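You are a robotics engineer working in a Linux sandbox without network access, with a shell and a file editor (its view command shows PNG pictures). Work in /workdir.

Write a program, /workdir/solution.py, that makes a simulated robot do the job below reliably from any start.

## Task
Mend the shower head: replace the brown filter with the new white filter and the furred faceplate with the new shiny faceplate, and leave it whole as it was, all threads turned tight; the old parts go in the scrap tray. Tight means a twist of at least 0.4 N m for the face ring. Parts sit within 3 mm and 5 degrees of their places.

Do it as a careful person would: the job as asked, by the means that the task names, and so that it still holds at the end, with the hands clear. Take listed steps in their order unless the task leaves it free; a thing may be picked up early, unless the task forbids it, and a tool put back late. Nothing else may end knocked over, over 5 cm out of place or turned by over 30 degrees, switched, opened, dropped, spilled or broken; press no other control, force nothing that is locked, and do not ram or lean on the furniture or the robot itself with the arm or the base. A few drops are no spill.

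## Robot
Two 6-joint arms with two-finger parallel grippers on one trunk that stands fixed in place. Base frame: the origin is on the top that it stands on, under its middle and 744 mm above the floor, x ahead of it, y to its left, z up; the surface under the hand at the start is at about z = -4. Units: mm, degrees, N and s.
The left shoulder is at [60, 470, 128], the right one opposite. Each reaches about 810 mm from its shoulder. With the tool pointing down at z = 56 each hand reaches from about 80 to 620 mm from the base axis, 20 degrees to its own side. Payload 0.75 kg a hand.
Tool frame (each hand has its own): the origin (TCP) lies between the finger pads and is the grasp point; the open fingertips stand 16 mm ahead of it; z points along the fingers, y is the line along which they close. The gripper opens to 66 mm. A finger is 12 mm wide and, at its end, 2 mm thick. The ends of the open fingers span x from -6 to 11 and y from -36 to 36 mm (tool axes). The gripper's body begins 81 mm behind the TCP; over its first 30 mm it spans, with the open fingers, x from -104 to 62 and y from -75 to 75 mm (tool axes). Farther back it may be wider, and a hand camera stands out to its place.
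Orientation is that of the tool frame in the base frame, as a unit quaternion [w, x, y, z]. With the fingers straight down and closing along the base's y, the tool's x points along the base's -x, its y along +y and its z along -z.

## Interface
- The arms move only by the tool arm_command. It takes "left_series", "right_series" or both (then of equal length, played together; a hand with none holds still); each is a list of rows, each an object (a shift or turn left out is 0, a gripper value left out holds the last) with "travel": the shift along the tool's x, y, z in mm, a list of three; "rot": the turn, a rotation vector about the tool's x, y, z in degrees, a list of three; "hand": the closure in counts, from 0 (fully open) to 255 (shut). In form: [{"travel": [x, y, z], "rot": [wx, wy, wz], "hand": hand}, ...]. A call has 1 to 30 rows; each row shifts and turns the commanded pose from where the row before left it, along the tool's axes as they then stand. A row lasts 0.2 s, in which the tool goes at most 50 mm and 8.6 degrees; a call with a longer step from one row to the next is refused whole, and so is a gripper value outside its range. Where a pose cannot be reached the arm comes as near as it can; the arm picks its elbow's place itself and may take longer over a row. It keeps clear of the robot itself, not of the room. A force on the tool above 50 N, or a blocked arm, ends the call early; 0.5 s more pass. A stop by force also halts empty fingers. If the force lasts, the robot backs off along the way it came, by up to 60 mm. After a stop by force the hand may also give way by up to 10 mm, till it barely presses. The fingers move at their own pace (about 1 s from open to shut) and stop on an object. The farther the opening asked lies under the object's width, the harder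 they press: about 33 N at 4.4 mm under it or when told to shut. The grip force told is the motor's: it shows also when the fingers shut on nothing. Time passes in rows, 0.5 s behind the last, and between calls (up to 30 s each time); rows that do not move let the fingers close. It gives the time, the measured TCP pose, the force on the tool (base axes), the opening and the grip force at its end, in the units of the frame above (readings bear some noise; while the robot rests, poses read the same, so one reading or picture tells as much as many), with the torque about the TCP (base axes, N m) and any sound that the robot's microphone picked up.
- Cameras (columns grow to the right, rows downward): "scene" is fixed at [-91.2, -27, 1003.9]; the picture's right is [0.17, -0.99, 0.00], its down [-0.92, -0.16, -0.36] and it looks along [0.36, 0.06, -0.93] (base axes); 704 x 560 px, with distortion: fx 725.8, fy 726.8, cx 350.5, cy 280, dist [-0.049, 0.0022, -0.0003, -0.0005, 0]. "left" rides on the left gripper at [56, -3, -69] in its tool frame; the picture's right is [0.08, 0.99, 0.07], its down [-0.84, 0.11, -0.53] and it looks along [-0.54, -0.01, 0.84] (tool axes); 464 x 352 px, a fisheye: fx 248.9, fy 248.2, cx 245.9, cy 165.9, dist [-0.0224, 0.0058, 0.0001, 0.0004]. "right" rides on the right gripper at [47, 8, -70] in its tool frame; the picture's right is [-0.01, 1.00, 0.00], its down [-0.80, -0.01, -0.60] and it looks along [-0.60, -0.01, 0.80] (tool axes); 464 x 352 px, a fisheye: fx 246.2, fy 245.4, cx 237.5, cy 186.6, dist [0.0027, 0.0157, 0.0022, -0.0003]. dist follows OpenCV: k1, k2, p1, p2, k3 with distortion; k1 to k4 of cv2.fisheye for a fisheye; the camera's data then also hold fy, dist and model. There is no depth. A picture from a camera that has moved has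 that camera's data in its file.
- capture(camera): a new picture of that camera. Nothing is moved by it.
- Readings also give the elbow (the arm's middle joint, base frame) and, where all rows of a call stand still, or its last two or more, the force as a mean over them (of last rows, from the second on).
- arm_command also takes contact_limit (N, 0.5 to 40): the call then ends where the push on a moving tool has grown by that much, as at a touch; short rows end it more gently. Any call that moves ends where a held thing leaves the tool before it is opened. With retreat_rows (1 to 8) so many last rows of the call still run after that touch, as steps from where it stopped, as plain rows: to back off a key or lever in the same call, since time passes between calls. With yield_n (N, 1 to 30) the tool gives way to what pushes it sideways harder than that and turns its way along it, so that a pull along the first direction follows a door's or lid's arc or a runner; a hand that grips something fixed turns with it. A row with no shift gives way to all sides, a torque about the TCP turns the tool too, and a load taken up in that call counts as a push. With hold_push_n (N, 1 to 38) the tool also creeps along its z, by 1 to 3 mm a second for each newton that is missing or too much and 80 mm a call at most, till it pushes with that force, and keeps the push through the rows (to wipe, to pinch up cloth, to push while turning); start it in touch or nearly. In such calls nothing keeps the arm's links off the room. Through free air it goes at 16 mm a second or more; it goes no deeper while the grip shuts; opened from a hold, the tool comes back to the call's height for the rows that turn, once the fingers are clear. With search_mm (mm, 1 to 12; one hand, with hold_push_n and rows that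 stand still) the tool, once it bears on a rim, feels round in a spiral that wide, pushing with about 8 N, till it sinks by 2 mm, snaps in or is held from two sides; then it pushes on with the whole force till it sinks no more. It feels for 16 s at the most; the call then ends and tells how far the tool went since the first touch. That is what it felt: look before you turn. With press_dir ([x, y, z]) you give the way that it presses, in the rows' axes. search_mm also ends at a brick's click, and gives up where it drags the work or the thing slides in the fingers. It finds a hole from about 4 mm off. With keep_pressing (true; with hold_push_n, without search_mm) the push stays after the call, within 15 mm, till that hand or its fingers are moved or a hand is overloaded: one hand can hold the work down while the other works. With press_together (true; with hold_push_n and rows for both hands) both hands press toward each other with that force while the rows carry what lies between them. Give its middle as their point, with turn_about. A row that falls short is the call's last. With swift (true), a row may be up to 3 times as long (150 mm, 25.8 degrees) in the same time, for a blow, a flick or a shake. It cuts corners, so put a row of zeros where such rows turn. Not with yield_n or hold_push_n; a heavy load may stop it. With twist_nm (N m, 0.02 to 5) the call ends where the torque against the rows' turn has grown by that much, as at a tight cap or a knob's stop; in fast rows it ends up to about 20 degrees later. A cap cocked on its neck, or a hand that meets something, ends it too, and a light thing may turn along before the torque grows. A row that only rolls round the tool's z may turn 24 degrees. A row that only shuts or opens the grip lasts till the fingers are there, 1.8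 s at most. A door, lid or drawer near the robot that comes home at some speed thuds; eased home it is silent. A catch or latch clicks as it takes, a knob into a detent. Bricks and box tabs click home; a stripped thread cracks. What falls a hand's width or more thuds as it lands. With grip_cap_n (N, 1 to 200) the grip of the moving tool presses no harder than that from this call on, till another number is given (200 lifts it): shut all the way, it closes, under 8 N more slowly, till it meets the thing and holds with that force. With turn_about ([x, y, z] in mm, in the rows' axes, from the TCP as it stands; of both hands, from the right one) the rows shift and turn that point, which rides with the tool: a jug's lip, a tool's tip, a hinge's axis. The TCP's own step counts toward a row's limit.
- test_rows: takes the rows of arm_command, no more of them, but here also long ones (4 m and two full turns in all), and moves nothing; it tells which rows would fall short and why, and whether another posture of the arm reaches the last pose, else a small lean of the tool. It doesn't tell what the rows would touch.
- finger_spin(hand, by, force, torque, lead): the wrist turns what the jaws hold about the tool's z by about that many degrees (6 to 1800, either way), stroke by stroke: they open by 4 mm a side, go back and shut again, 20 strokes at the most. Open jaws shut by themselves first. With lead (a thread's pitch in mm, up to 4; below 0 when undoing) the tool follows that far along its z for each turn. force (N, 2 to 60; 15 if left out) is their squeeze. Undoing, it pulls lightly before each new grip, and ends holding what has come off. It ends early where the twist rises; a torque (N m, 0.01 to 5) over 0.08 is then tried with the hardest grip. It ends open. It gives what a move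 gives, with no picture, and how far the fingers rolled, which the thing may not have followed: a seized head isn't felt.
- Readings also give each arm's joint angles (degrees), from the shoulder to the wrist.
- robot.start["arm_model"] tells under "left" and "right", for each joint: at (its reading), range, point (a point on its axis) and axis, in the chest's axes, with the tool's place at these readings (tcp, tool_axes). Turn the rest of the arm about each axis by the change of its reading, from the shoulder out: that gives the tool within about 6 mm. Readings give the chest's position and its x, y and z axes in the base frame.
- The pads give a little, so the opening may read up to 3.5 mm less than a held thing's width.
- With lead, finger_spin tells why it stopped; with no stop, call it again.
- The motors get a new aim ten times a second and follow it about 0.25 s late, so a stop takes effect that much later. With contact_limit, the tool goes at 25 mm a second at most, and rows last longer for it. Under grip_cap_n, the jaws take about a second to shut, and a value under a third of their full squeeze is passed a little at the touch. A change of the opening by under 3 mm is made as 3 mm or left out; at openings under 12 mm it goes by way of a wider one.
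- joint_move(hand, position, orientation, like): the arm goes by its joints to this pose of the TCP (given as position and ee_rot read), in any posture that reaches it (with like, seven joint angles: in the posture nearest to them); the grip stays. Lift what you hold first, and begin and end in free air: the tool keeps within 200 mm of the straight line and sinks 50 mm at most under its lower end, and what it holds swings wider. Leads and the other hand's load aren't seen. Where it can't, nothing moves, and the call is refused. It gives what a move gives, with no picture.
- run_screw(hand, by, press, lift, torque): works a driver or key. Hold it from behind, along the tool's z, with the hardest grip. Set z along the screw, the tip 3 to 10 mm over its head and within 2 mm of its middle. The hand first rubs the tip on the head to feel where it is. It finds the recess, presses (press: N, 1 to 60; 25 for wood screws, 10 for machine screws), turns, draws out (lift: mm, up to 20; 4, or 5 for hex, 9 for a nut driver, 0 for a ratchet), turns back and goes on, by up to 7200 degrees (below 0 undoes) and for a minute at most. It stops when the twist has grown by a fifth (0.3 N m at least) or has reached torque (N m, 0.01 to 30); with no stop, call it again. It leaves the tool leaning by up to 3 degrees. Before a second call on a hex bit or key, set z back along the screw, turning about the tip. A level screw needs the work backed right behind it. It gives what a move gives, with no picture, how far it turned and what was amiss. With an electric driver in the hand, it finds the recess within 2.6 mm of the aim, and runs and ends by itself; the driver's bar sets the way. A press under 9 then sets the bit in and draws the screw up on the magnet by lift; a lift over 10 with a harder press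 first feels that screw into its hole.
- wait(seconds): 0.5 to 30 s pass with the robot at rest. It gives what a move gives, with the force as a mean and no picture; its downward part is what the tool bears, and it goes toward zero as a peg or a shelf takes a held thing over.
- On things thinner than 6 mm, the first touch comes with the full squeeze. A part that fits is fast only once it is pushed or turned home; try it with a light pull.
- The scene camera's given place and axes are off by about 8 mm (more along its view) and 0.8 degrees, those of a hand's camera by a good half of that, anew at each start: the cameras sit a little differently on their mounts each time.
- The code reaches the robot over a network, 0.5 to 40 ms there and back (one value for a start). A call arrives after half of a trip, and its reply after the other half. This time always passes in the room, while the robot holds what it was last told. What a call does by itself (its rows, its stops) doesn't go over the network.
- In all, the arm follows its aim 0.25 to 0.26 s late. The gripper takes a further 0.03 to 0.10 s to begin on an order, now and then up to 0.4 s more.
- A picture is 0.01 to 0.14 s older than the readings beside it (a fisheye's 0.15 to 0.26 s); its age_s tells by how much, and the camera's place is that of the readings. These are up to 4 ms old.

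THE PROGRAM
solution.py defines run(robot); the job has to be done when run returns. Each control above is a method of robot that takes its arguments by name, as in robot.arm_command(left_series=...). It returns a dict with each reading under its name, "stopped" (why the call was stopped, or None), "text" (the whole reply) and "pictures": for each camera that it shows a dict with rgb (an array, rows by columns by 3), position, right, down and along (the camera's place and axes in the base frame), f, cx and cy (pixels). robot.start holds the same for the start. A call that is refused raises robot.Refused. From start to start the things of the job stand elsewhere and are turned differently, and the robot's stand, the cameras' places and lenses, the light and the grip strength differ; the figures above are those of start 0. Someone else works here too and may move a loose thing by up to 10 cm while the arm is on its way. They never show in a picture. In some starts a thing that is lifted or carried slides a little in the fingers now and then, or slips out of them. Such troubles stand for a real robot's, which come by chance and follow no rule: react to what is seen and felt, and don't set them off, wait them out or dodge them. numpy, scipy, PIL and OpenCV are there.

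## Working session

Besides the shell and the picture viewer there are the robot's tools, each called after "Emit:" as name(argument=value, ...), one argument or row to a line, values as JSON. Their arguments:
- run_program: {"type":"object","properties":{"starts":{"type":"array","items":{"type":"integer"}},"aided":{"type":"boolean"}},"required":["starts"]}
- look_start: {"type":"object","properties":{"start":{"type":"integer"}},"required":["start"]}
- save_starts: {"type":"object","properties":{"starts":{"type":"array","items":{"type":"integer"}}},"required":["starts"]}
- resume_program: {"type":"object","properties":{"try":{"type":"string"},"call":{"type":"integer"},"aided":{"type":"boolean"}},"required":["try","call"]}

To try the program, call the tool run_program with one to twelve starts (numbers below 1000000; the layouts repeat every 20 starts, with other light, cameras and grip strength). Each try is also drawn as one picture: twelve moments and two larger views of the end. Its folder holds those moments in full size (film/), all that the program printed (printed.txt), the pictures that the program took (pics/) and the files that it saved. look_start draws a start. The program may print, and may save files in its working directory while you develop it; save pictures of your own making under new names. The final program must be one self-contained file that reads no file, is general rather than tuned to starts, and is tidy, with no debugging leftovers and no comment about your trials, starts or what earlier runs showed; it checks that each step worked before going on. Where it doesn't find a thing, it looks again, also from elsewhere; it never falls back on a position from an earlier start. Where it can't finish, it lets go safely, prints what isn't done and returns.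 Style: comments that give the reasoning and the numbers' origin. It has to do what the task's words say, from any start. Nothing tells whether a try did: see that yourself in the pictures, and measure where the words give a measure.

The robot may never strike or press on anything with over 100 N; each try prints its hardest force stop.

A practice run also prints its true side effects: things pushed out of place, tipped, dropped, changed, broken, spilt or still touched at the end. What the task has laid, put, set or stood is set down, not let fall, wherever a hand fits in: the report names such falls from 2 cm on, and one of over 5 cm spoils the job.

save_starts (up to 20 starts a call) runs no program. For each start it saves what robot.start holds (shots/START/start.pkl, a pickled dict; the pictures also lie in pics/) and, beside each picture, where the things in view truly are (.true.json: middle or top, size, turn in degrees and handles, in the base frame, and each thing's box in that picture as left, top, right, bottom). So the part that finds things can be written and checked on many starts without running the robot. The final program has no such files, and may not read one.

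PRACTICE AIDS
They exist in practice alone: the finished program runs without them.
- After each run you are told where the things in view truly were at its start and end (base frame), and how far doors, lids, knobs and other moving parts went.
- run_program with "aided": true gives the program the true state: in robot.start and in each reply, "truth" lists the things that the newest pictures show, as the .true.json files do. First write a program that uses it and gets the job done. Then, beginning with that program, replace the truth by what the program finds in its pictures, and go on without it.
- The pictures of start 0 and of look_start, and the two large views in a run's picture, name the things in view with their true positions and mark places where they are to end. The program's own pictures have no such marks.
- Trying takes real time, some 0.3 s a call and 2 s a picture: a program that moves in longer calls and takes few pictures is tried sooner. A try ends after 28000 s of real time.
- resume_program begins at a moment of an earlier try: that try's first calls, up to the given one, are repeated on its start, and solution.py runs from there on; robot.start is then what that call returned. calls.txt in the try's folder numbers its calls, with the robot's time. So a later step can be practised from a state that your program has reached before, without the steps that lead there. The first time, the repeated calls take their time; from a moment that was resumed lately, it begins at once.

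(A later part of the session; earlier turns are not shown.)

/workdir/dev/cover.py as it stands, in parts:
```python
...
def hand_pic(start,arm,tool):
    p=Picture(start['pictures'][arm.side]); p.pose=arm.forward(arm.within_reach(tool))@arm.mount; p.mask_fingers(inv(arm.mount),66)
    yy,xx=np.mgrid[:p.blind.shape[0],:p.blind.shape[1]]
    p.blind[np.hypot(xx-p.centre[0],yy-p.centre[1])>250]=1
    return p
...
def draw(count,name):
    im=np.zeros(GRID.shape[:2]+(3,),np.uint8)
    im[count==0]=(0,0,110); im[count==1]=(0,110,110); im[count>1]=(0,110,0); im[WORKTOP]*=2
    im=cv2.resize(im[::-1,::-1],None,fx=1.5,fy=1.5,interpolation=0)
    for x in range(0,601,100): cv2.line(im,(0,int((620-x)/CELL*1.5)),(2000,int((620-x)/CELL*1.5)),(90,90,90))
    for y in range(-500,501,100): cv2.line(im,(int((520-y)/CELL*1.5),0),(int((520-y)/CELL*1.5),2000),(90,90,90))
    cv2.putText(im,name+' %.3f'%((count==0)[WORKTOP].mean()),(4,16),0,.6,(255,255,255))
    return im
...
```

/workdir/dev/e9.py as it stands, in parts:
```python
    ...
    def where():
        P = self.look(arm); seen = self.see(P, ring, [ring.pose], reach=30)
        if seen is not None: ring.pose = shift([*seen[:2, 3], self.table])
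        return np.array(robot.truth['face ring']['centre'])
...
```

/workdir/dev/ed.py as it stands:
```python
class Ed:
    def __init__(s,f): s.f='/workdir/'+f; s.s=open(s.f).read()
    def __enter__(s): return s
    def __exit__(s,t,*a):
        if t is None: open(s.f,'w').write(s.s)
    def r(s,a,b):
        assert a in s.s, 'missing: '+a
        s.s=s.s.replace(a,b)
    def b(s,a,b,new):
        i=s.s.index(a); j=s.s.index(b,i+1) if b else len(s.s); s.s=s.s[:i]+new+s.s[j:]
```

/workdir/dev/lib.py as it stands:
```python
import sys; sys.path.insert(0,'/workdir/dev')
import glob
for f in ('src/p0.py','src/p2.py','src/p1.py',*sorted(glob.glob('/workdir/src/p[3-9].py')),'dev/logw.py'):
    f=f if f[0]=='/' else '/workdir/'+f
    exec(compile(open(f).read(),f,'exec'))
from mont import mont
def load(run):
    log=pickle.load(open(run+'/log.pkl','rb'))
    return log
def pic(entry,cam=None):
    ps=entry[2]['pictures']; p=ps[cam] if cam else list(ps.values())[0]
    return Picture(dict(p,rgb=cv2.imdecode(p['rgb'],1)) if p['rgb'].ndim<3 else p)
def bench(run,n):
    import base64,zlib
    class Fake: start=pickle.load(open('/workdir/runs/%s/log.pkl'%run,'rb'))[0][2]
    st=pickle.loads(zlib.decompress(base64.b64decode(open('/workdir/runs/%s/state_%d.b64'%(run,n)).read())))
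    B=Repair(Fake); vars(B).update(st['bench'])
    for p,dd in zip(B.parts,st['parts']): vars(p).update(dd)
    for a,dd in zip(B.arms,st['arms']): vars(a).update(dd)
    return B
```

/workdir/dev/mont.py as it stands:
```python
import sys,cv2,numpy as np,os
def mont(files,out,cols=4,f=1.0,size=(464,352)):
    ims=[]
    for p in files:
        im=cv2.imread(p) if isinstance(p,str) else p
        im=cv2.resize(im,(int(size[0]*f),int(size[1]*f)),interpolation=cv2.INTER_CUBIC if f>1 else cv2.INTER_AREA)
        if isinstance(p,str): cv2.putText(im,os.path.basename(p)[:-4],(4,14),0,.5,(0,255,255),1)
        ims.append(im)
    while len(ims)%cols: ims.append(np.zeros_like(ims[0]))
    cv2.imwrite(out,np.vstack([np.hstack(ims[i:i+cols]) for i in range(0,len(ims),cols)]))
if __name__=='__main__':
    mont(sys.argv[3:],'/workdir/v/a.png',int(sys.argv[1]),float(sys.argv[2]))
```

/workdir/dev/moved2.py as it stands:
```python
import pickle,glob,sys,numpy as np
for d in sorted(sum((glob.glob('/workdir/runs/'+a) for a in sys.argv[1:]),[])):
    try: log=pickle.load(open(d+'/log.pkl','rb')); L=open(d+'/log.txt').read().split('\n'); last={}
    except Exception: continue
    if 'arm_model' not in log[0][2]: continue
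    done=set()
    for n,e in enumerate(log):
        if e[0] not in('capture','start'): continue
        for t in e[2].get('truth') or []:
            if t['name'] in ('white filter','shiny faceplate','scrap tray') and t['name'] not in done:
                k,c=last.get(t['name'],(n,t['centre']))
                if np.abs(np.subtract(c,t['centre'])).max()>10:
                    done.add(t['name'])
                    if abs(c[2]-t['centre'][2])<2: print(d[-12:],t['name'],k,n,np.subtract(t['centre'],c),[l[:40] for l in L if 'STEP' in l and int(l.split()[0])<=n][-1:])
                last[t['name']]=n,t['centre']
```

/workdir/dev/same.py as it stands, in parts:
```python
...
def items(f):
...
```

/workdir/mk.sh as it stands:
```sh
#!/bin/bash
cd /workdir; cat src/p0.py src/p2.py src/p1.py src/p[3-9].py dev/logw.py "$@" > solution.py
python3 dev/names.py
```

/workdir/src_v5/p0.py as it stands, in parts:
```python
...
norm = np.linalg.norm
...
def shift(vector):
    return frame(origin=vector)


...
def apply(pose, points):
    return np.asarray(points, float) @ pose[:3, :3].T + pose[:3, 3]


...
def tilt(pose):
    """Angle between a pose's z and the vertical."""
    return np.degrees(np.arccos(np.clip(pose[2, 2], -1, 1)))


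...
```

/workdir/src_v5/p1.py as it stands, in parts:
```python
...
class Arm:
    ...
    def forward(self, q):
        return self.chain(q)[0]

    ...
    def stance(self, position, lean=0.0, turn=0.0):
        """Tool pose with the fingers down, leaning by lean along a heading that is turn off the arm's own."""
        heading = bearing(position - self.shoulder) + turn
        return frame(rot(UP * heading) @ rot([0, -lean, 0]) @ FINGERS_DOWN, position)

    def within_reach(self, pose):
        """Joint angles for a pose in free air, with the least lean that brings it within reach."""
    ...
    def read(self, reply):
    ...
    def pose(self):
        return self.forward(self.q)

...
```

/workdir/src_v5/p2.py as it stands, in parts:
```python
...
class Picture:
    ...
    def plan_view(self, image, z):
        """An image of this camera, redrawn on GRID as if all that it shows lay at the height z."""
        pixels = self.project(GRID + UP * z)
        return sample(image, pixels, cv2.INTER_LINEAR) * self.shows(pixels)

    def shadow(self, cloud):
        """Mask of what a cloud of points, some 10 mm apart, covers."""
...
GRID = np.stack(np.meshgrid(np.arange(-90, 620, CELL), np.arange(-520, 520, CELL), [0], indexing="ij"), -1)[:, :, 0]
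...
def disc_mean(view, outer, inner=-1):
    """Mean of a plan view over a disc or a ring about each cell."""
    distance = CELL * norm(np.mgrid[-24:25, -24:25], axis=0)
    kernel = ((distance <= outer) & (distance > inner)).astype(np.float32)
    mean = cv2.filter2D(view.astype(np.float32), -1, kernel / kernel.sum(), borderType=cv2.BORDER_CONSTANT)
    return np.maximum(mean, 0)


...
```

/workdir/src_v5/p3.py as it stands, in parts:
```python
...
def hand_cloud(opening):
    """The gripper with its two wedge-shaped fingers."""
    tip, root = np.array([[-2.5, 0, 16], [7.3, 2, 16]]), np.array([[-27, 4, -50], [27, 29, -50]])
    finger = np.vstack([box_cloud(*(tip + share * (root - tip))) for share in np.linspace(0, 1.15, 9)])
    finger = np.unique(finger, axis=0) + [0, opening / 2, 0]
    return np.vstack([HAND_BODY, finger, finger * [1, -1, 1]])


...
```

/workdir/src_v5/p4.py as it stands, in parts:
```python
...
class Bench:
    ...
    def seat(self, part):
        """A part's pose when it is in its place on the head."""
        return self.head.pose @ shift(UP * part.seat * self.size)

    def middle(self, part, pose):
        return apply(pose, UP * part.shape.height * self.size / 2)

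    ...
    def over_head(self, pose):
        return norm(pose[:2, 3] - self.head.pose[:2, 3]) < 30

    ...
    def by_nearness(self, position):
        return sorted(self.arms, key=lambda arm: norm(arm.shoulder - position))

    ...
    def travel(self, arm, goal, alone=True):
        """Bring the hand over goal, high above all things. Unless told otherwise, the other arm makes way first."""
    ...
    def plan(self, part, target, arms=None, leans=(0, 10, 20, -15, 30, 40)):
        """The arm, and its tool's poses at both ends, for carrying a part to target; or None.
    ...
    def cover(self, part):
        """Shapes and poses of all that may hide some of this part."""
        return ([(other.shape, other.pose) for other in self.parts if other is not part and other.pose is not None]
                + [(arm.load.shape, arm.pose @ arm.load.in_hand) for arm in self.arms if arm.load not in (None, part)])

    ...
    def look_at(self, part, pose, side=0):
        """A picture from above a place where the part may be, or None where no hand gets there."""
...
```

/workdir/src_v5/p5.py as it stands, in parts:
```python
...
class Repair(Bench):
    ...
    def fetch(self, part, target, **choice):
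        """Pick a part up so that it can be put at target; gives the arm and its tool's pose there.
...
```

View /workdir/v/m.png

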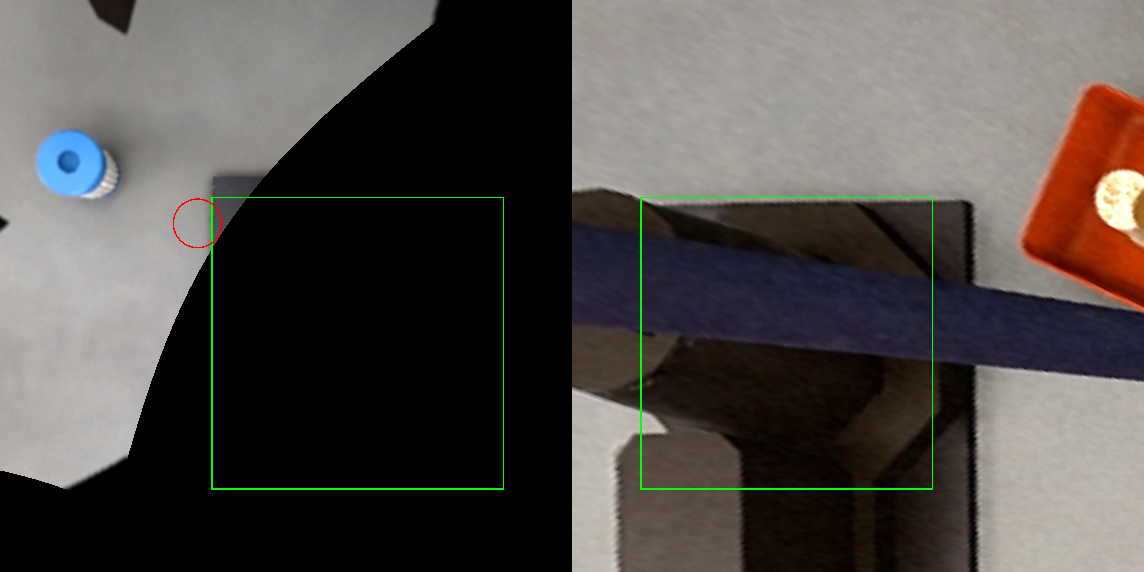

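```bash
cd /workdir && for d in runs/06[5-9]* runs/070*; do echo $d $(ls $d | grep state_ | sed 's/state_//;s/.b64//' | sort -n | tr '\n' ' '); done | tail -45
```

```text
runs/065_start103 0 69 138 167 219 290 325 439
runs/065_start108 0 69 143 172 222 294 327 440
runs/065_start112 0 69 138 173 227 294 335 446
runs/065_start117 0 69 134 161 212 288 336 432
runs/065_start202 0 70 126 153 204 274 309 414
runs/065_start205 0 69 153 180 229 299 339 465
runs/066_start300
runs/066_start301
runs/066_start302
runs/066_start303
runs/066_start304
runs/066_start305
runs/066_start306
runs/066_start307
runs/066_start308
runs/066_start309
runs/067_start310
runs/067_start311
runs/067_start312
runs/067_start313
runs/067_start314
runs/067_start315
runs/067_start316
runs/067_start317
runs/067_start318
runs/067_start319
runs/068_start301 0 69 137 167 218 283 318 423
runs/068_start304 0 69 141 167 218 298 332 449
runs/068_start317 0 69 135 163 213 281 330 456
runs/068_start318 0 69 137 169 218 284 306 350 479
runs/069_start317
runs/070_start400 0 69 157 183 236 302 340 464
runs/070_start405 0 69 158 187 238 301 342 466
runs/070_start408 0 69 142 171 220 286 319 449
runs/070_start411 0 69 140 165 213 276 322 437
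runs/070_start412 0 69 136 170 220 296 337 454
runs/070_start413 0 71 154 181 232 305 344 480
runs/070_start414 0 69 125 152 202 273 316 420
runs/070_start417 0 69 126 154 205 290 324 416
runs/070_start418 0 69 144 174 223 288 322 440
runs/070_start419 0 69 145 173 222 287 320 449
```

```bash
cd /workdir && cat > dev/cover2.py <<'EOF'
__name__='x'
exec(open('/workdir/dev/cover.py').read())
def setup(run,n):
    B=bench(run,n); start=B.robot.start
    start=dict(start,pictures={c:dict(p,rgb=cv2.imdecode(p['rgb'],1)) if p['rgb'].ndim<3 else p for c,p in start['pictures'].items()})
    return B,start
def covered(B,start,views,part):
    cloud=B.cloud([o for o in B.parts if o is not part]); c=0
    for x,y,lean,turn in views:
        for arm in B.arms:
            s=np.sign(arm.shoulder[1])
            p=hand_pic(start,arm,arm.stance(np.array([x,y*s,280]),lean,turn*s))
            v=p.plan_view((1-p.shadow(cloud)).astype(np.float32),B.table+.8*part.shape.height)
            near=norm(GRID-p.pose[:3,3],axis=2)<520
            c=c+((disc_mean(v,part.diameter/2)>.6)&near)*1
    low=cloud[cloud[:,2]<B.table+part.shape.height]
    taken=cKDTree(low[:,:2]).query(GRID[...,:2])[0]<12
    return c,taken
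def maps(views,cases=(('070_start400',183),('070_start408',171),('065_start202',153))):
    ims=[]
    for run,n in cases:
        B,start=setup(run,n); row=[]
        for part in (B.new_filter,B.new_plate):
            c,taken=covered(B,start,views,part)
            im=draw(np.where(taken,1,c),run+part.name); im[cv2.resize(taken[::-1,::-1].astype(np.uint8),None,fx=1.5,fy=1.5,interpolation=0)>0]=60
            row.append(im)
        ims.append(np.hstack(row))
    cv2.imwrite('/workdir/v/m.png',np.vstack(ims))
OLD=[(280,300,0,0),(300,130,0,0),(190,130,0,0),(290,0,0,0),(190,0,0,0)]
if len(sys.argv)>1: maps(eval(sys.argv[1]))
EOF
time python3 dev/cover2.py OLD
```

```text
real	0m8.361s
user	0m8.403s
sys	0m0.188s
```

View /workdir/v/m.png

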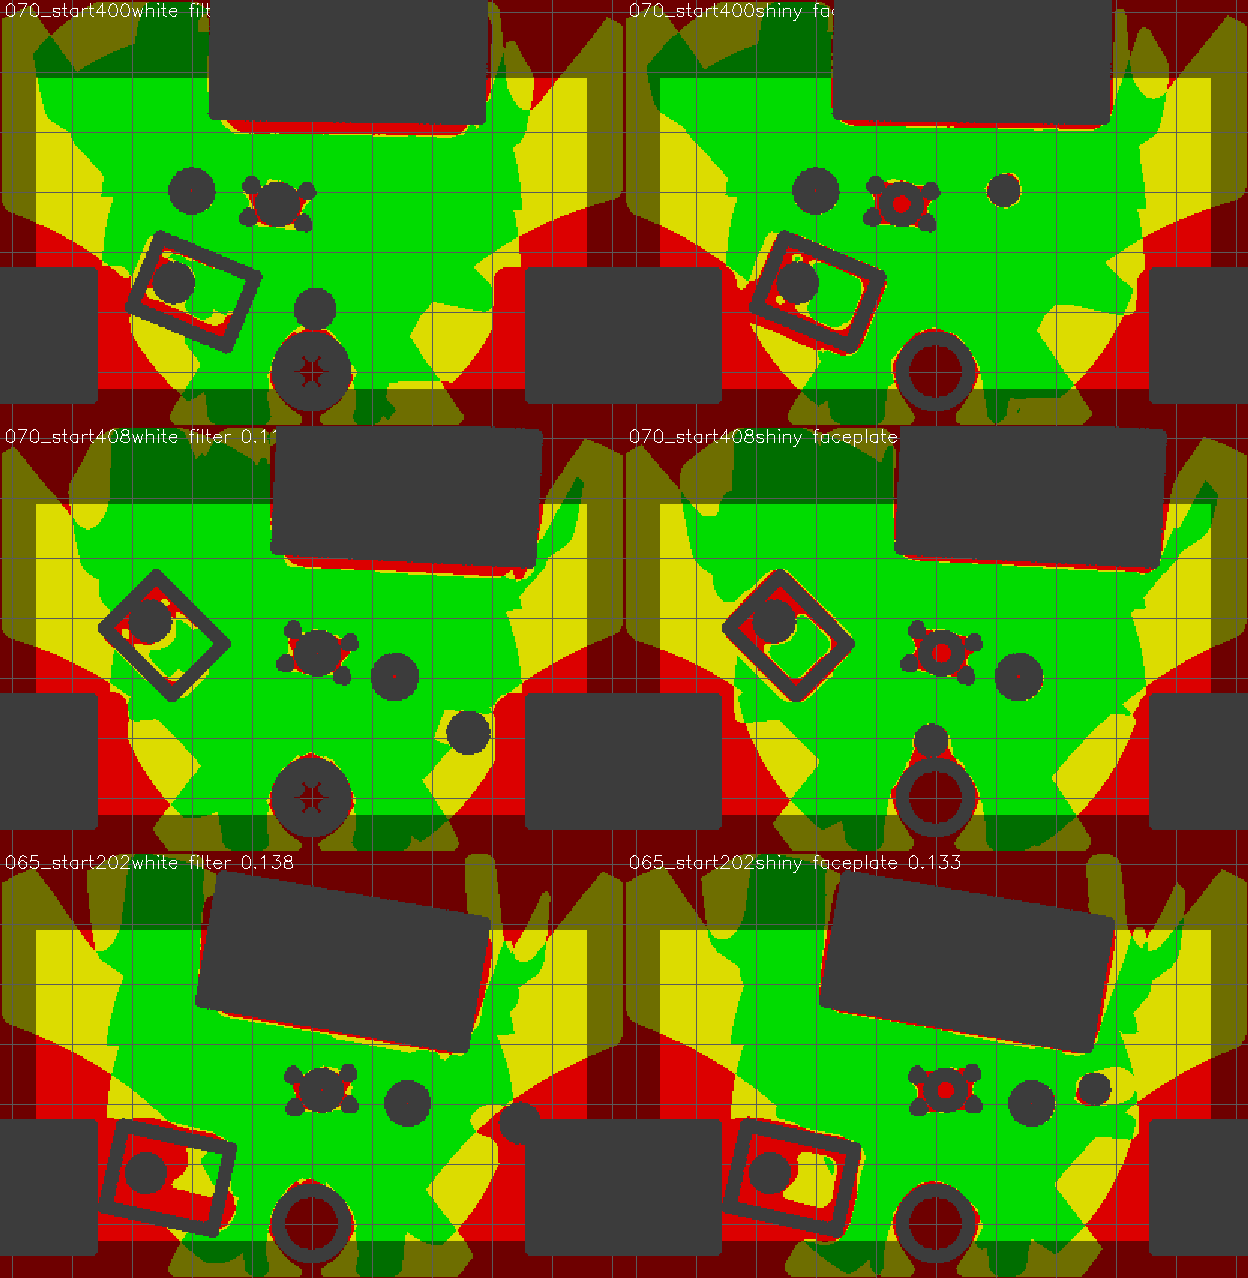

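```bash
cd /workdir && python3 dev/cover2.py "OLD+[(260,420,-20,0),(190,310,-20,0),(70,270,-20,0),(380,130,-20,0)]" && cat > /tmp/t.py <<'EOF'
import sys; sys.argv=sys.argv[:1]
exec(open('/workdir/dev/cover2.py').read())
B,start=setup('070_start400',183)
print(B.right.limits.T)
for x,y,l,t in OLD+[(260,420,-20,0),(190,310,-20,0),(70,270,-20,0),(380,130,-20,0)]:
    a=B.right; T=a.stance(np.array([x,-y,280]),l,t); q=a.within_reach(T)
    print(x,y,l,q,180-tilt(a.forward(q)), cKDTree(B.cloud([])).query(apply(a.forward(q),hand_cloud(66)))[0].min())
EOF
python3 /tmp/t.py
```

```text
[[-175. -104.    2. -175. -105. -175.]
 [ 175.   70.  178.  175.  126.  175.]]
280 300 0 [ 37.72 -14.64  95.73   0.    98.96  -0.05] 0.0 217.9515242632564
300 130 0 [ 54.8   12.95  63.02   0.   104.07  -0.05] 0.0 233.20099995519632
190 130 0 [ 69.09   1.83  77.84   0.   100.38  -0.05] 0.0 187.24217594981346
290 0 0 [ 63.94  31.75  33.92   0.   102.38  -0.05] 11.999999999999574 240.61054990952917
190 0 0 [ 74.55  30.6   35.08   0.   111.36  -0.05] 2.9999999999995737 152.4189353947012
260 420 -20 [ 14.07 -15.62  98.97   0.   116.7   -0.05] 19.999999999999943 160.64904883517735
190 310 -20 [ 50.94 -15.6   98.95   0.   116.7   -0.05] 20.000000000000057 160.65056811776503
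70 270 -20 [ 87.17 -16.69  99.94   0.   116.79  -0.05] 20.0 149.9246912521899
380 130 -20 [ 46.75  29.26  37.38   0.   115.41  -0.05] 1.9999999999997442 170.85094230871957
```

View /workdir/v/m.png

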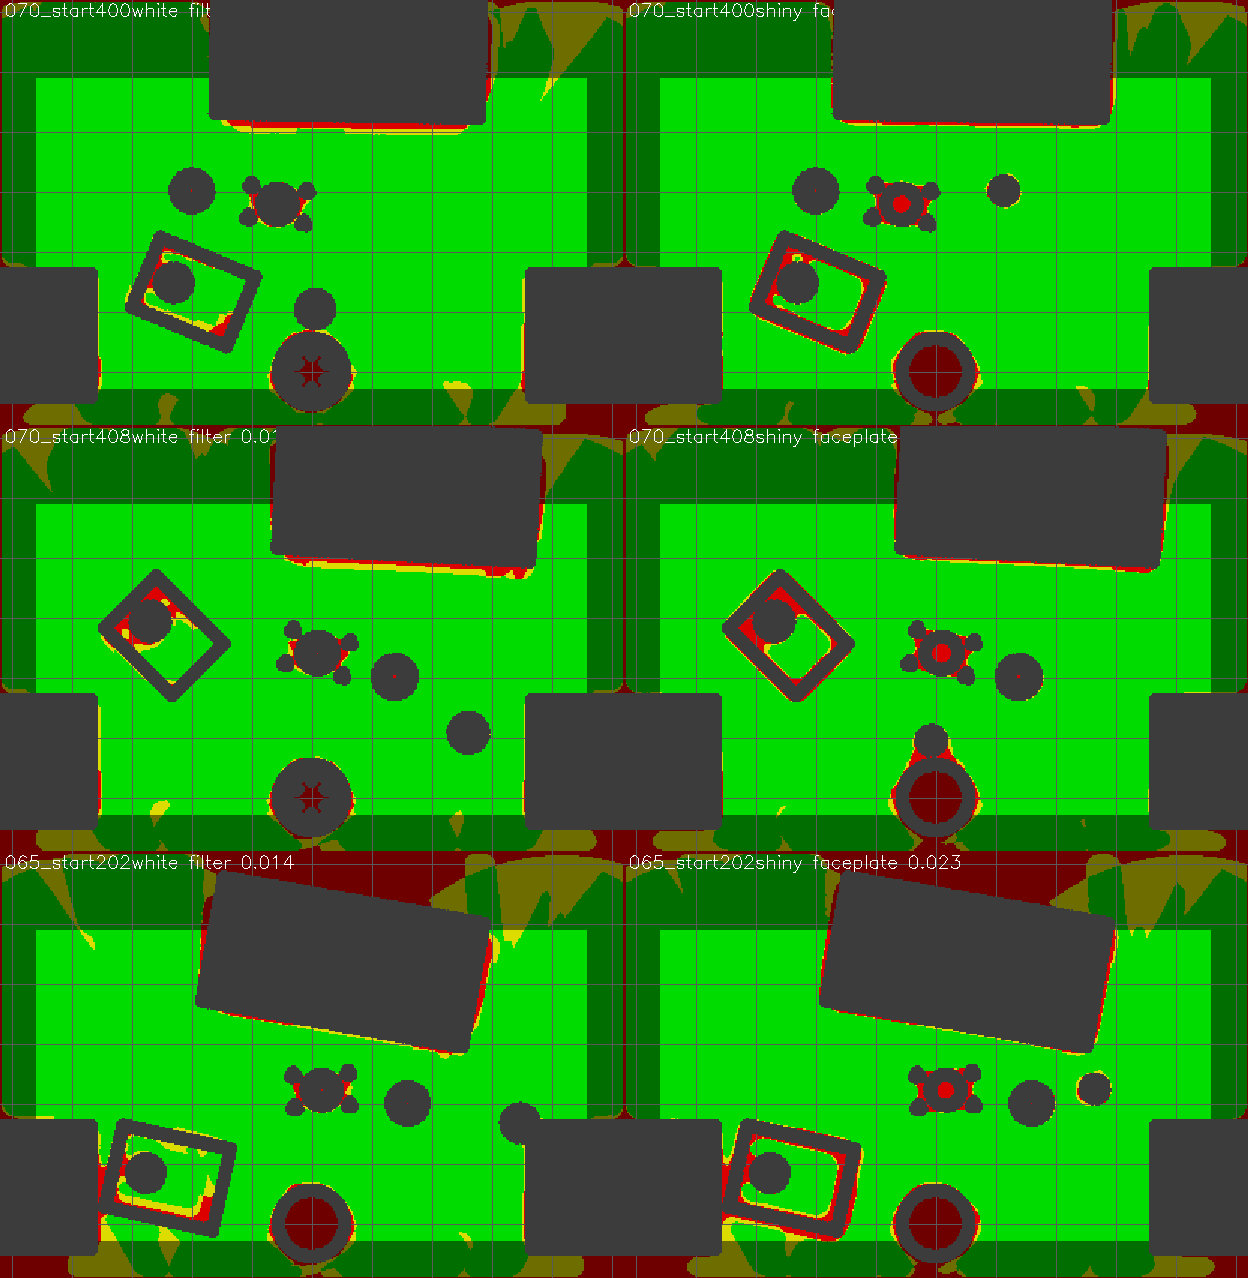

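```bash
cd /workdir && sed -i 's/np.subtract(t\[.centre.\],c),\[l/c,np.subtract(t["centre"],c),[l/' dev/moved2.py && timeout 500 python3 dev/moved2.py '0[3-7]*' | cut -c1-170 | awk '!s[$2 $3 $6 $7 $8]++' | head -70
```

```text
040_start109 white filter 228 230 [300.0, -112.0, 28.0] [ 54. -48.   0.] ['217 STEP fit the white filter']
040_start111 white filter 212 214 [251.0, -251.0, 24.0] [ 92. -11.   0.] ['199 STEP fit the white filter']
042_start102 shiny faceplate 271 273 [170.0, -346.0, 2.0] [77. 16.  0.] ['263 STEP fit the shiny faceplate']
043_start115 shiny faceplate 277 279 [343.0, -151.0, 6.0] [ 62. -24.   0.] ['271 STEP fit the shiny faceplate']
043_start116 white filter 236 238 [299.0, -221.0, 21.0] [65.  6.  0.] ['225 STEP fit the white filter']
044_start114 shiny faceplate 11 22 [138.0, -203.0, 1.0] [-26. 119.   0.] []
s/051_start1 white filter 278 281 [259.0, -181.0, 16.0] [-80. -33.   0.] ['273 STEP fit the white filter']
s/051_start4 scrap tray 139 147 [228.0, 256.0, 6.0] [-10.  25.   0.] ['132 STEP scrap the furred faceplate']
s/052_start6 shiny faceplate 331 338 [190.0, 55.0, 2.0] [-27. -31.   0.] ['316 STEP fit the shiny faceplate']
s/052_start7 white filter 317 319 [170.0, -283.0, 22.0] [ 91. -14.   0.] ['303 STEP fit the white filter']
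068_start318 shiny faceplate 295 297 [59.0, -245.0, 4.0] [-20.  57.   0.] ['284 STEP fit the shiny faceplate']
070_start414 white filter 60 63 [235.0, -75.0, 17.0] [ 50. -36.   0.] ['0 STEP find the things']
```

```bash
cd /workdir/runs/071_start513/pics && python3 ../../../dev/mont.py 4 0.9 296_right.png 298_right.png 300_right.png 318_left.png 320_scene.png 322_right.png 329_right.png 333_right.png 338_right.png 352_right.png 366_right.png 384_right.png
```

```text
(no output)
```

View /workdir/v/a.png

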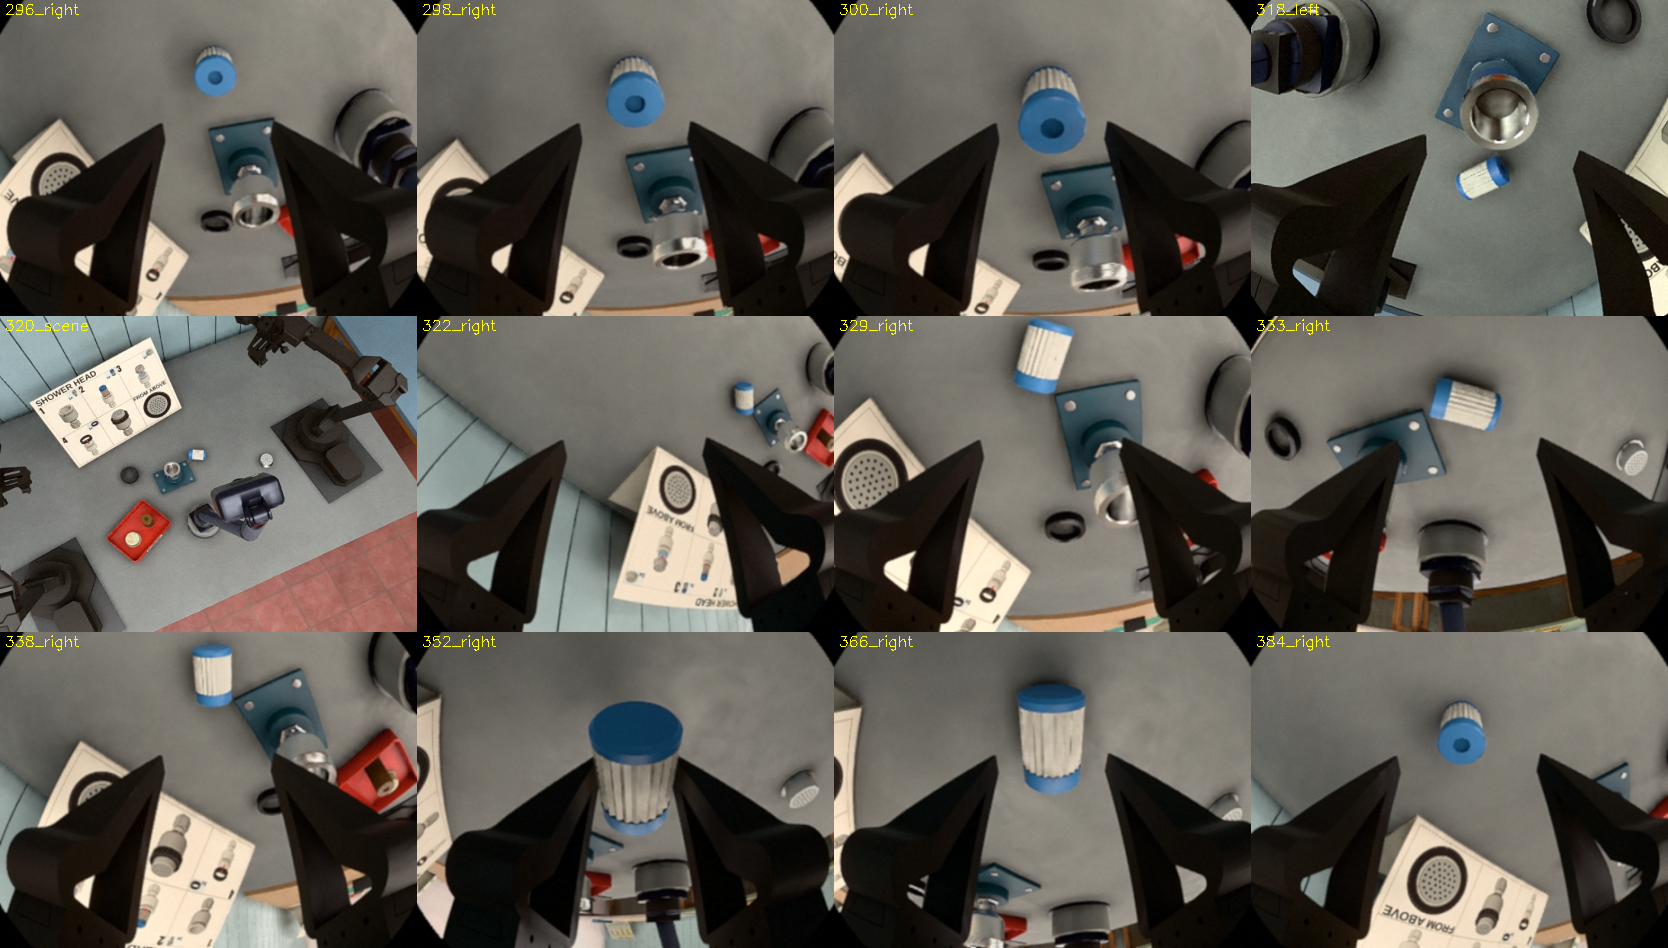

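```bash
cd /workdir && grep -h " plan " runs/0[4-7]*/log.txt | grep -v "pull plan" | awk '{print $3,$4,$NF}' | sort | uniq -c; grep " plan \(white\|shiny\)" runs/0[4-7]*/log.txt | grep -v " 0.00$" | head -20; cat dev/doc.py; grep -n "WORKTOP" src/*.py
```

```text
      1 (most recent subscriptable
      3 brown filter 0.00
      2 brown filter 10.00
      2 brown filter 30.00
     84 face ring 0.00
     69 furred faceplate 0.00
      2 furred faceplate 10.00
     60 shiny faceplate 0.00
      3 shiny faceplate 10.00
      9 shiny faceplate 15.00
     58 white filter 0.00
     13 white filter 10.00
      3 white filter 20.00
runs/040_start100/log.txt:223 plan white filter 4.33 right 10.00
runs/040_start100/log.txt:283 plan shiny faceplate 14.82 left 15.00
runs/040_start103/log.txt:225 plan white filter 4.33 left 10.00
runs/040_start103/log.txt:294 plan shiny faceplate 4.33 right 10.00
runs/040_start104/log.txt:217 plan white filter 4.33 right 10.00
runs/040_start106/log.txt:221 plan white filter 4.33 right 10.00
runs/040_start111/log.txt:209 plan white filter 10.67 right 20.00
runs/040_start111/log.txt:232 plan white filter 10.67 right 20.00
runs/042_start104/log.txt:221 plan white filter 4.33 right 10.00
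runs/047_start3/log.txt:213 plan white filter 4.33 left 10.00
runs/047_start3/log.txt:279 plan shiny faceplate 4.33 right 10.00
runs/051_start0/log.txt:269 plan white filter 4.33 right 10.00
runs/051_start0/log.txt:335 plan shiny faceplate 14.65 left 15.00
runs/051_start0/log.txt:366 plan shiny faceplate 13.13 left 15.00
runs/051_start2/log.txt:407 plan shiny faceplate 12.35 right 15.00
runs/052_start0/log.txt:247 plan white filter 4.33 right 10.00
runs/052_start0/log.txt:308 plan shiny faceplate 14.53 left 15.00
runs/052_start0/log.txt:339 plan shiny faceplate 13.53 left 15.00
runs/052_start4/log.txt:249 plan white filter 4.33 right 10.00
runs/052_start6/log.txt:252 plan white filter 4.33 right 10.00
import re
from ed import Ed
class Doc(Ed):
    def d(s, head, text, after=''):
        """Give the def or class that begins with head a docstring (replacing one that it has)."""
        i=s.s.index(head, s.s.index(after)); k=s.s.rfind('\n',0,i)+1; pad=' '*(len(s.s[k:])-len(s.s[k:].lstrip(' '))+4)
        j=s.s.index(':\n',i)+2; e=j
        if s.s[j:].lstrip().startswith('"""'): e=s.s.index('"""\n',j+len(pad)+3)+4
        L=text.strip('\n').split('\n')
        body=pad+'"""'+L[0]+('"""\n' if len(L)==1 else '\n'+''.join((pad+l if l else '')+'\n' for l in L[1:])+pad+'"""\n')
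        s.s=s.s[:j]+body+('\n' if head.startswith('class') else '')+s.s[e:]
    def c(s, line, text, after=''):
        """Put a comment above the line that holds `line`."""
        i=s.s.index(line, s.s.index(after)); k=s.s.rfind('\n',0,i)+1; pad=' '*(len(s.s[k:])-len(s.s[k:].lstrip(' ')))
        s.s=s.s[:k]+''.join(pad+'# '+l+'\n' for l in text.strip('\n').split('\n'))+s.s[k:]
src/p2.py:414:WORKTOP = ((np.abs(GRID[..., 0] - 230) < 260) & (np.abs(GRID[..., 1]) < np.where(GRID[..., 0] < 175, 362, 460))
src/p4.py:369:        return [spot + UP * self.table for spot in peaks(score * WORKTOP, least)]
```

```bash
cd /workdir && python3 - <<'EOF'
import sys; sys.path.insert(0,'dev'); from doc import Doc
with Doc('src/p4.py') as e:
    e.r('''        """Pictures in which to search: the scene camera's, then the hands' from all over the top."""
''','''        """Pictures in which to search: the scene camera's, then the hands', which cover all of the top twice.

        A hand's camera looks outward. To see round the foot of its own arm, the hand has to lean back.
        """
''')
    e.r('''        for y, x in ((300, 280), (130, 300), (130, 190), (0, 290), (0, 190)):
            for arm in self.arms[::-1]:
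                self.travel(arm, arm.stance(np.array([x, y * np.sign(arm.shoulder[1]), 280])))
''','''        for x, y, lean in ((280, 300, 0), (190, 310, -20), (300, 130, 0), (190, 130, 0), (290, 0, 0), (190, 0, 0),
                           (70, 270, -20), (260, 420, -20)):
            for arm in self.arms[::-1]:
                self.travel(arm, arm.stance(np.array([x, y * np.sign(arm.shoulder[1]), 280]), lean))
''')
    e.r("leans=(0, 10, 20, -15, 30, 40)):","leans=(0, 10, 20, -15, 30, -30, 40)):")
    e.r('''        for arm in self.by_nearness(middle):
            for turn in sorted(range(-150''','''        for lean, arm in product((0, -20, 20), self.by_nearness(middle)):
            for turn in sorted(range(-150''')
    e.r("self.size - middle[2]), 0, turn)","self.size - middle[2]), lean, turn)")
    e.r("tool = arm.stance(middle, 0, turn) @ shift([70","tool = arm.stance(middle, lean, turn) @ shift([70")
with Doc('src/p2.py') as e:
    e.r('''WORKTOP = ((np.abs(GRID[..., 0] - 230) < 260) & (np.abs(GRID[..., 1]) < np.where(GRID[..., 0] < 175, 362, 460))
           & (norm(GRID, axis=2) > 65))''','''WORKTOP = ((np.abs(GRID[..., 0] - 230) < 260) & (np.abs(GRID[..., 1]) < 480) & (norm(GRID, axis=2) > 65)
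           & (np.hypot(GRID[..., 0] - 60, np.abs(GRID[..., 1]) - 470) > 100))''')
with Doc('src/p5.py') as e:
    e.r('''        arm, tool = self.fetch(part, target)
''','''        arm, tool = self.fetch(part, target, leans=(0, 10, 20, -15))
''')
EOF
cat > dev/reach2.py <<'EOF'
import sys; A=sys.argv[1:]; sys.argv=sys.argv[:1]
exec(open('/workdir/dev/cover2.py').read())
B,start=setup(A[0],int(A[1])); part=getattr(B,A[2])
B.travel=lambda *a,**k:None; B.look=lambda arm:arm.side[0]
for a in B.arms: a.grip=lambda *a,**k:None; a.glide=lambda *a,**k:None
part.pose=None
cloud=B.cloud(B.parts); T=cKDTree(cloud[cloud[:,2]<B.table+part.shape.height][:,:2])
ys=range(180,-451,-30)
print('    ',' '.join('%4d'%y for y in ys))
for x in range(420,-31,-30):
    row=[]
    for y in ys:
        if T.query([x,y])[0]<part.radius-3 or np.hypot(x,y)<60 or B.over_head(shift([x,y,0])): row.append('   #'); continue
        part.pose=None; l=B.look_at(part,shift([x,y,B.table])) or '.'
        part.pose=shift([x,y,B.table])
        p=B.plan(part,B.seat(part))
        row.append(l+('%s%2d'%(p[0].side[0],round(180-tilt(p[1]))) if p else ' --'))
    print('%4d'%x,' '.join(row),flush=True)
EOF
(timeout 560 python3 dev/reach2.py 070_start408 220 new_filter > /tmp/a.txt & timeout 560 python3 dev/reach2.py 070_start408 286 new_plate > /tmp/b.txt; wait); cat /tmp/a.txt /tmp/b.txt
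```

```text
      180  150  120   90   60   30    0  -30  -60  -90 -120 -150 -180 -210 -240 -270 -300 -330 -360 -390 -420 -450
 420 ll 0 ll 0 ll 0 ll 0    #    #    #    #    #    #    #    #    #    #    #    #    #    #    # rr10 rr 0 rr 0
 390 ll 0 ll 0 ll 0 ll 0 ll 0 ll 0 lr 0 rr 0 rr 0 rr 0 rr 0 rr 0    #    #    #    #    #    #    # rr 0 rr 0 rr 0
 360 ll 0 ll 0 ll 0 ll 0 ll 0 ll 0 lr 0 rr 0 rr 0 rr 0 rr 0 rr 0 rr 0 rr 0 rr 0 rr 0 rr 0 rr 0 rr 0 rr 0 rr 0 rr 0
 330 ll 0 ll 0 ll 0 ll 0 ll 0 lr 0 lr 0 rl 0 rr 0 rr 0 rr 0 rr 0 rr 0 rr 0 rr 0 rr 0 rr 0 rr 0 rr 0 rr 0 rr 0 rr 0
 300    # ll 0 ll 0 ll 0 ll 0 lr 0 lr 0 rl 0 rr 0 rr 0 rr 0 rr 0 rr 0 rr 0 rr 0 rr 0 rr 0 rr 0 rr 0 rr 0 rr 0 rr 0
 270 ll 0    # ll 0 ll 0 lr 0    #    #    #    # rr 0 rr 0 rr 0 rr 0 rr 0 rr 0 rr 0 rr 0 rr 0 rr 0 rr 0 rr 0 rr 0
 240    #    # ll 0 ll 0 lr 0    #    #    # rr10 rr 0 rr 0    # rr 0 rr 0 rr 0 rr 0 rr 0 rr 0 rr 0 rr 0 rr 0 rr 0
 210    # ll 0 ll 0 ll 0 ll 0 ll10    #    #    # rr 0    #    #    # rr 0 rr 0 rr 0 rr 0 rr 0 rr 0 rr 0 rr15 rr15
 180 ll 0 ll 0 ll 0 lr 0 ll 0 ll 0 ll 0 rr 0 rr 0 rr 0    #    # rr 0 rr 0 rr 0 rr 0 rr 0 rr 0 rr15 rr15 rr30 rr30
 150 ll 0 ll 0 ll 0 lr 0 lr 0 lr 0 ll 0 rr 0 rr 0 rr 0 rr 0 rr 0 rr 0 rr 0 rr 0 rr 0 rr 0 rr 0    #    #    #    #
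 120 ll 0 ll 0 ll 0 lr 0 lr 0 lr 0 lr 0 rr 0 rr 0 rr 0 rr 0 rr 0 rr 0 rr 0    #    # rr 0 rr15    #    #    #    #
  90 ll 0 ll 0 ll 0 lr 0 lr 0 lr 0 lr15 rl 0 rl 0 rr 0 rr 0 rr 0 rr 0 rr 0    #    # rr 0 rr15    #    #    #    #
  60 ll 0 ll 0 ll 0 lr 0 lr15    #    #    # rl15 rr 0 rr 0 rr 0 rr 0 rr 0 rr 0 rr 0 rr 0 rr30    #    #    #    #
  30 ll 0 ll 0 ll 0 ll10    #    #    #    #    # rr10 rr 0 rr 0 rr 0 rr 0 rr 0 rr 0 rr 0 rr15    #    #    #    #
   0 ll 0 ll 0 ll 0 ll20    #    #    #    #    # rr20 rr 0 rr 0 rr 0 rr 0 rr 0 rr 0 rr 0 rr15    #    #    #    #
 -30 ll 0 ll 0 ll 0 ll30    #    #    #    #    # rr30 rr 0 rr 0 rr 0 rr 0 rr 0 rr 0 rr 0 rr 0    #    #    #    #
      180  150  120   90   60   30    0  -30  -60  -90 -120 -150 -180 -210 -240 -270 -300 -330 -360 -390 -420 -450
 420 ll 0 ll 0 ll 0 ll10    #    #    #    #    #    #    #    #    #    #    #    #    #    #    # rr20 rr 0 rr 0
 390 ll 0 ll 0 ll 0 ll 0 ll10 ll10 ll10    #    #    #    #    #    #    #    #    #    #    #    # rr10 rr 0 rr 0
 360 ll 0 ll 0 ll 0 ll 0 ll 0 lr 0 lr 0 rl 0 rr 0 rr 0 rr 0 rr 0 rr 0 rr10 rr10 rr10 rr10 rr10 rr10 rr 0 rr 0 rr 0
 330 ll15 ll 0 ll 0 ll 0 ll 0 ll10 lr10 rr15 rr 0 rr 0 rr 0 rr 0 rr 0 rr 0 rr 0 rr 0 rr 0 rr 0 rr 0 rr 0 rr 0 rr 0
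 300    # ll15 ll 0 ll 0 ll10    # lr20 rr10 rr10 rr 0 rr 0 rr 0 rr 0 rr 0 rr 0 rr 0 rr 0 rr 0 rr 0 rr 0 rr 0 rr 0
 270    #    # ll 0 ll 0 ll10    #    #    #    # rr10 rr10 rr 0 rr 0 rr 0 rr 0 rr 0 rr 0 rr 0 rr 0 rr 0 rr 0 rr 0
 240    #    # ll 0 lr 0    #    #    #    #    # rr10    #    # rr 0 rr 0 rr 0 rr 0 rr 0 rr 0 rr 0 rr 0 rr 0 rr 0
 210    # ll 0 ll 0 lr 0    #    #    #    #    #    #    #    #    # rr 0 rr 0 rr 0 rr 0 rr 0 rr 0 rr 0 rr15 rr15
 180 ll10 ll 0 ll 0 lr 0 ll10 ll10 ll20 rl20    # rl 0    #    #    # rr 0 rr 0 rr 0 rr 0 rr 0    #    #    #    #
 150 ll 0 ll 0 ll 0 lr 0 ll 0 ll10 ll10 rr10 rr 0 rl 0 rr 0 rr 0 rr 0 rr 0 rr 0 rr 0 rr 0 rr15    #    #    #    #
 120 ll 0 ll 0 ll 0 lr 0 lr 0 lr 0 lr 0 rl 0 rl 0 rr 0 rr 0 rr 0 rr 0 rr 0 rr 0 rr 0 rr 0 rr15    #    #    #    #
  90 ll 0 ll 0 ll 0 lr 0 lr15 ll20 lr30 rr20 rr10 rl 0 rr 0 rr 0 rr 0 rr 0 rr 0 rr 0 rr 0 rr15    #    #    #    #
  60 ll 0 ll 0 lr 0 ll10 ll30    #    #    # rr30 rr10 rl 0 rr 0 rr 0 rr 0 rr 0 rr 0 rr 0 rr30    #    #    #    #
  30 ll 0 ll 0 ll10 ll20    #    #    #    #    # rr20 rr10 rr 0 rr 0 rr 0 rr 0 rr 0 rr 0 rr15    #    #    #    #
   0 ll 0 ll 0 ll10 ll30    #    #    #    #    # rr30 rr10 rr 0 rr 0 rr 0 rr 0 rr 0 rr 0 rr15    #    #    #    #
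 -30 ll 0 ll 0 ll10 ll30    #    #    #    #    # rr30 rr10 rr 0 rr 0 rr 0 rr 0 rr 0 rr 0 rr15    #    #    #    #
```

```bash
cd /workdir && ./mk.sh dev/notrue.py dev/e5.py && tail -5 solution.py
```

```text
undefined STATE restore
undefined START Fake
    return B
def RING_LIFT(self): return (self.ring_arm.pose @ self.ring.in_hand)[2, 3] - self.seat(self.ring)[2, 3]
def TRUE(*a): pass
def main(robot):
    Repair(robot).mend(); LOG('END')
```

Emit:
run_program(
  starts=[507,502],
  aided=true,
)

```text
start 507: the program ran to its end; ended at 916 s after 423 calls; force stops 0; side effects: none; picture: runs/074_start507/film.png
truly, at the start (base frame, mm): white filter middle [170.0, -283.0, 22.0], turned -7.0 degrees; shiny faceplate middle [125.0, -9.0, 6.0], turned 65.0 degrees; face ring middle [222.0, -30.0, 85.0], turned -96.0 degrees; furred faceplate middle [222.0, -30.0, 96.0], turned -96.0 degrees; scrap top [139.0, 192.0, 1.0], turned -115.0 degrees; leaflet middle [425.0, -73.0, 134.0], turned -86.0 degrees; shower head body middle [222.0, -30.0, 45.0], turned -96.0 degrees; scrap tray middle [139.0, 192.0, 11.0], turned -115.0 degrees
truly, at the end (base frame, mm): white filter middle [222.0, -30.0, 73.0], turned -1.0 degrees; shiny faceplate middle [222.0, -31.0, 96.0], turned 108.0 degrees; face ring middle [222.0, -30.0, 85.0], turned -135.0 degrees; brown filter middle [126.0, 159.0, 27.0], turned -99.0 degrees; furred faceplate middle [145.0, 226.0, 10.0], turned -130.0 degrees; scrap top [139.0, 192.0, 1.0], turned -115.0 degrees; scrap tray middle [139.0, 192.0, 11.0], turned -115.0 degrees; leaflet middle [425.0, -73.0, 134.0], turned -86.0 degrees; shower head body middle [222.0, -30.0, 45.0], turned -99.0 degrees
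The white filter sits 0.7 mm from its place.
The face ring took a twist of 0.81 N m.
The shower head is mended.

start 502: the program ran to its end; ended at 852 s after 414 calls; force stops 0; side effects: none; picture: runs/074_start502/film.png
truly, at the start (base frame, mm): white filter middle [226.0, -263.0, 18.0], turned 164.0 degrees; shiny faceplate middle [170.0, -346.0, 2.0], turned 48.0 degrees; face ring middle [223.0, -14.0, 81.0], turned -87.0 degrees; furred faceplate middle [223.0, -14.0, 91.0], turned -87.0 degrees; scrap top [75.0, 242.0, -4.0], turned -102.0 degrees; leaflet middle [428.0, -42.0, 124.0], turned -99.0 degrees; shower head body middle [223.0, -14.0, 41.0], turned -87.0 degrees
truly, at the end (base frame, mm): shiny faceplate middle [223.0, -14.0, 91.0], turned 59.0 degrees; face ring middle [223.0, -14.0, 81.0], turned 133.0 degrees; brown filter middle [67.0, 201.0, 22.0], turned -99.0 degrees; furred faceplate middle [84.0, 278.0, 6.0], turned -95.0 degrees; scrap top [75.0, 242.0, -4.0], turned -102.0 degrees; scrap tray middle [75.0, 242.0, 6.0], turned -102.0 degrees; leaflet middle [428.0, -42.0, 124.0], turned -99.0 degrees; shower head body middle [223.0, -14.0, 41.0], turned -90.0 degrees
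The white filter sits 1.1 mm from its place.
The face ring took a twist of 0.77 N m.
The shower head is mended.
```

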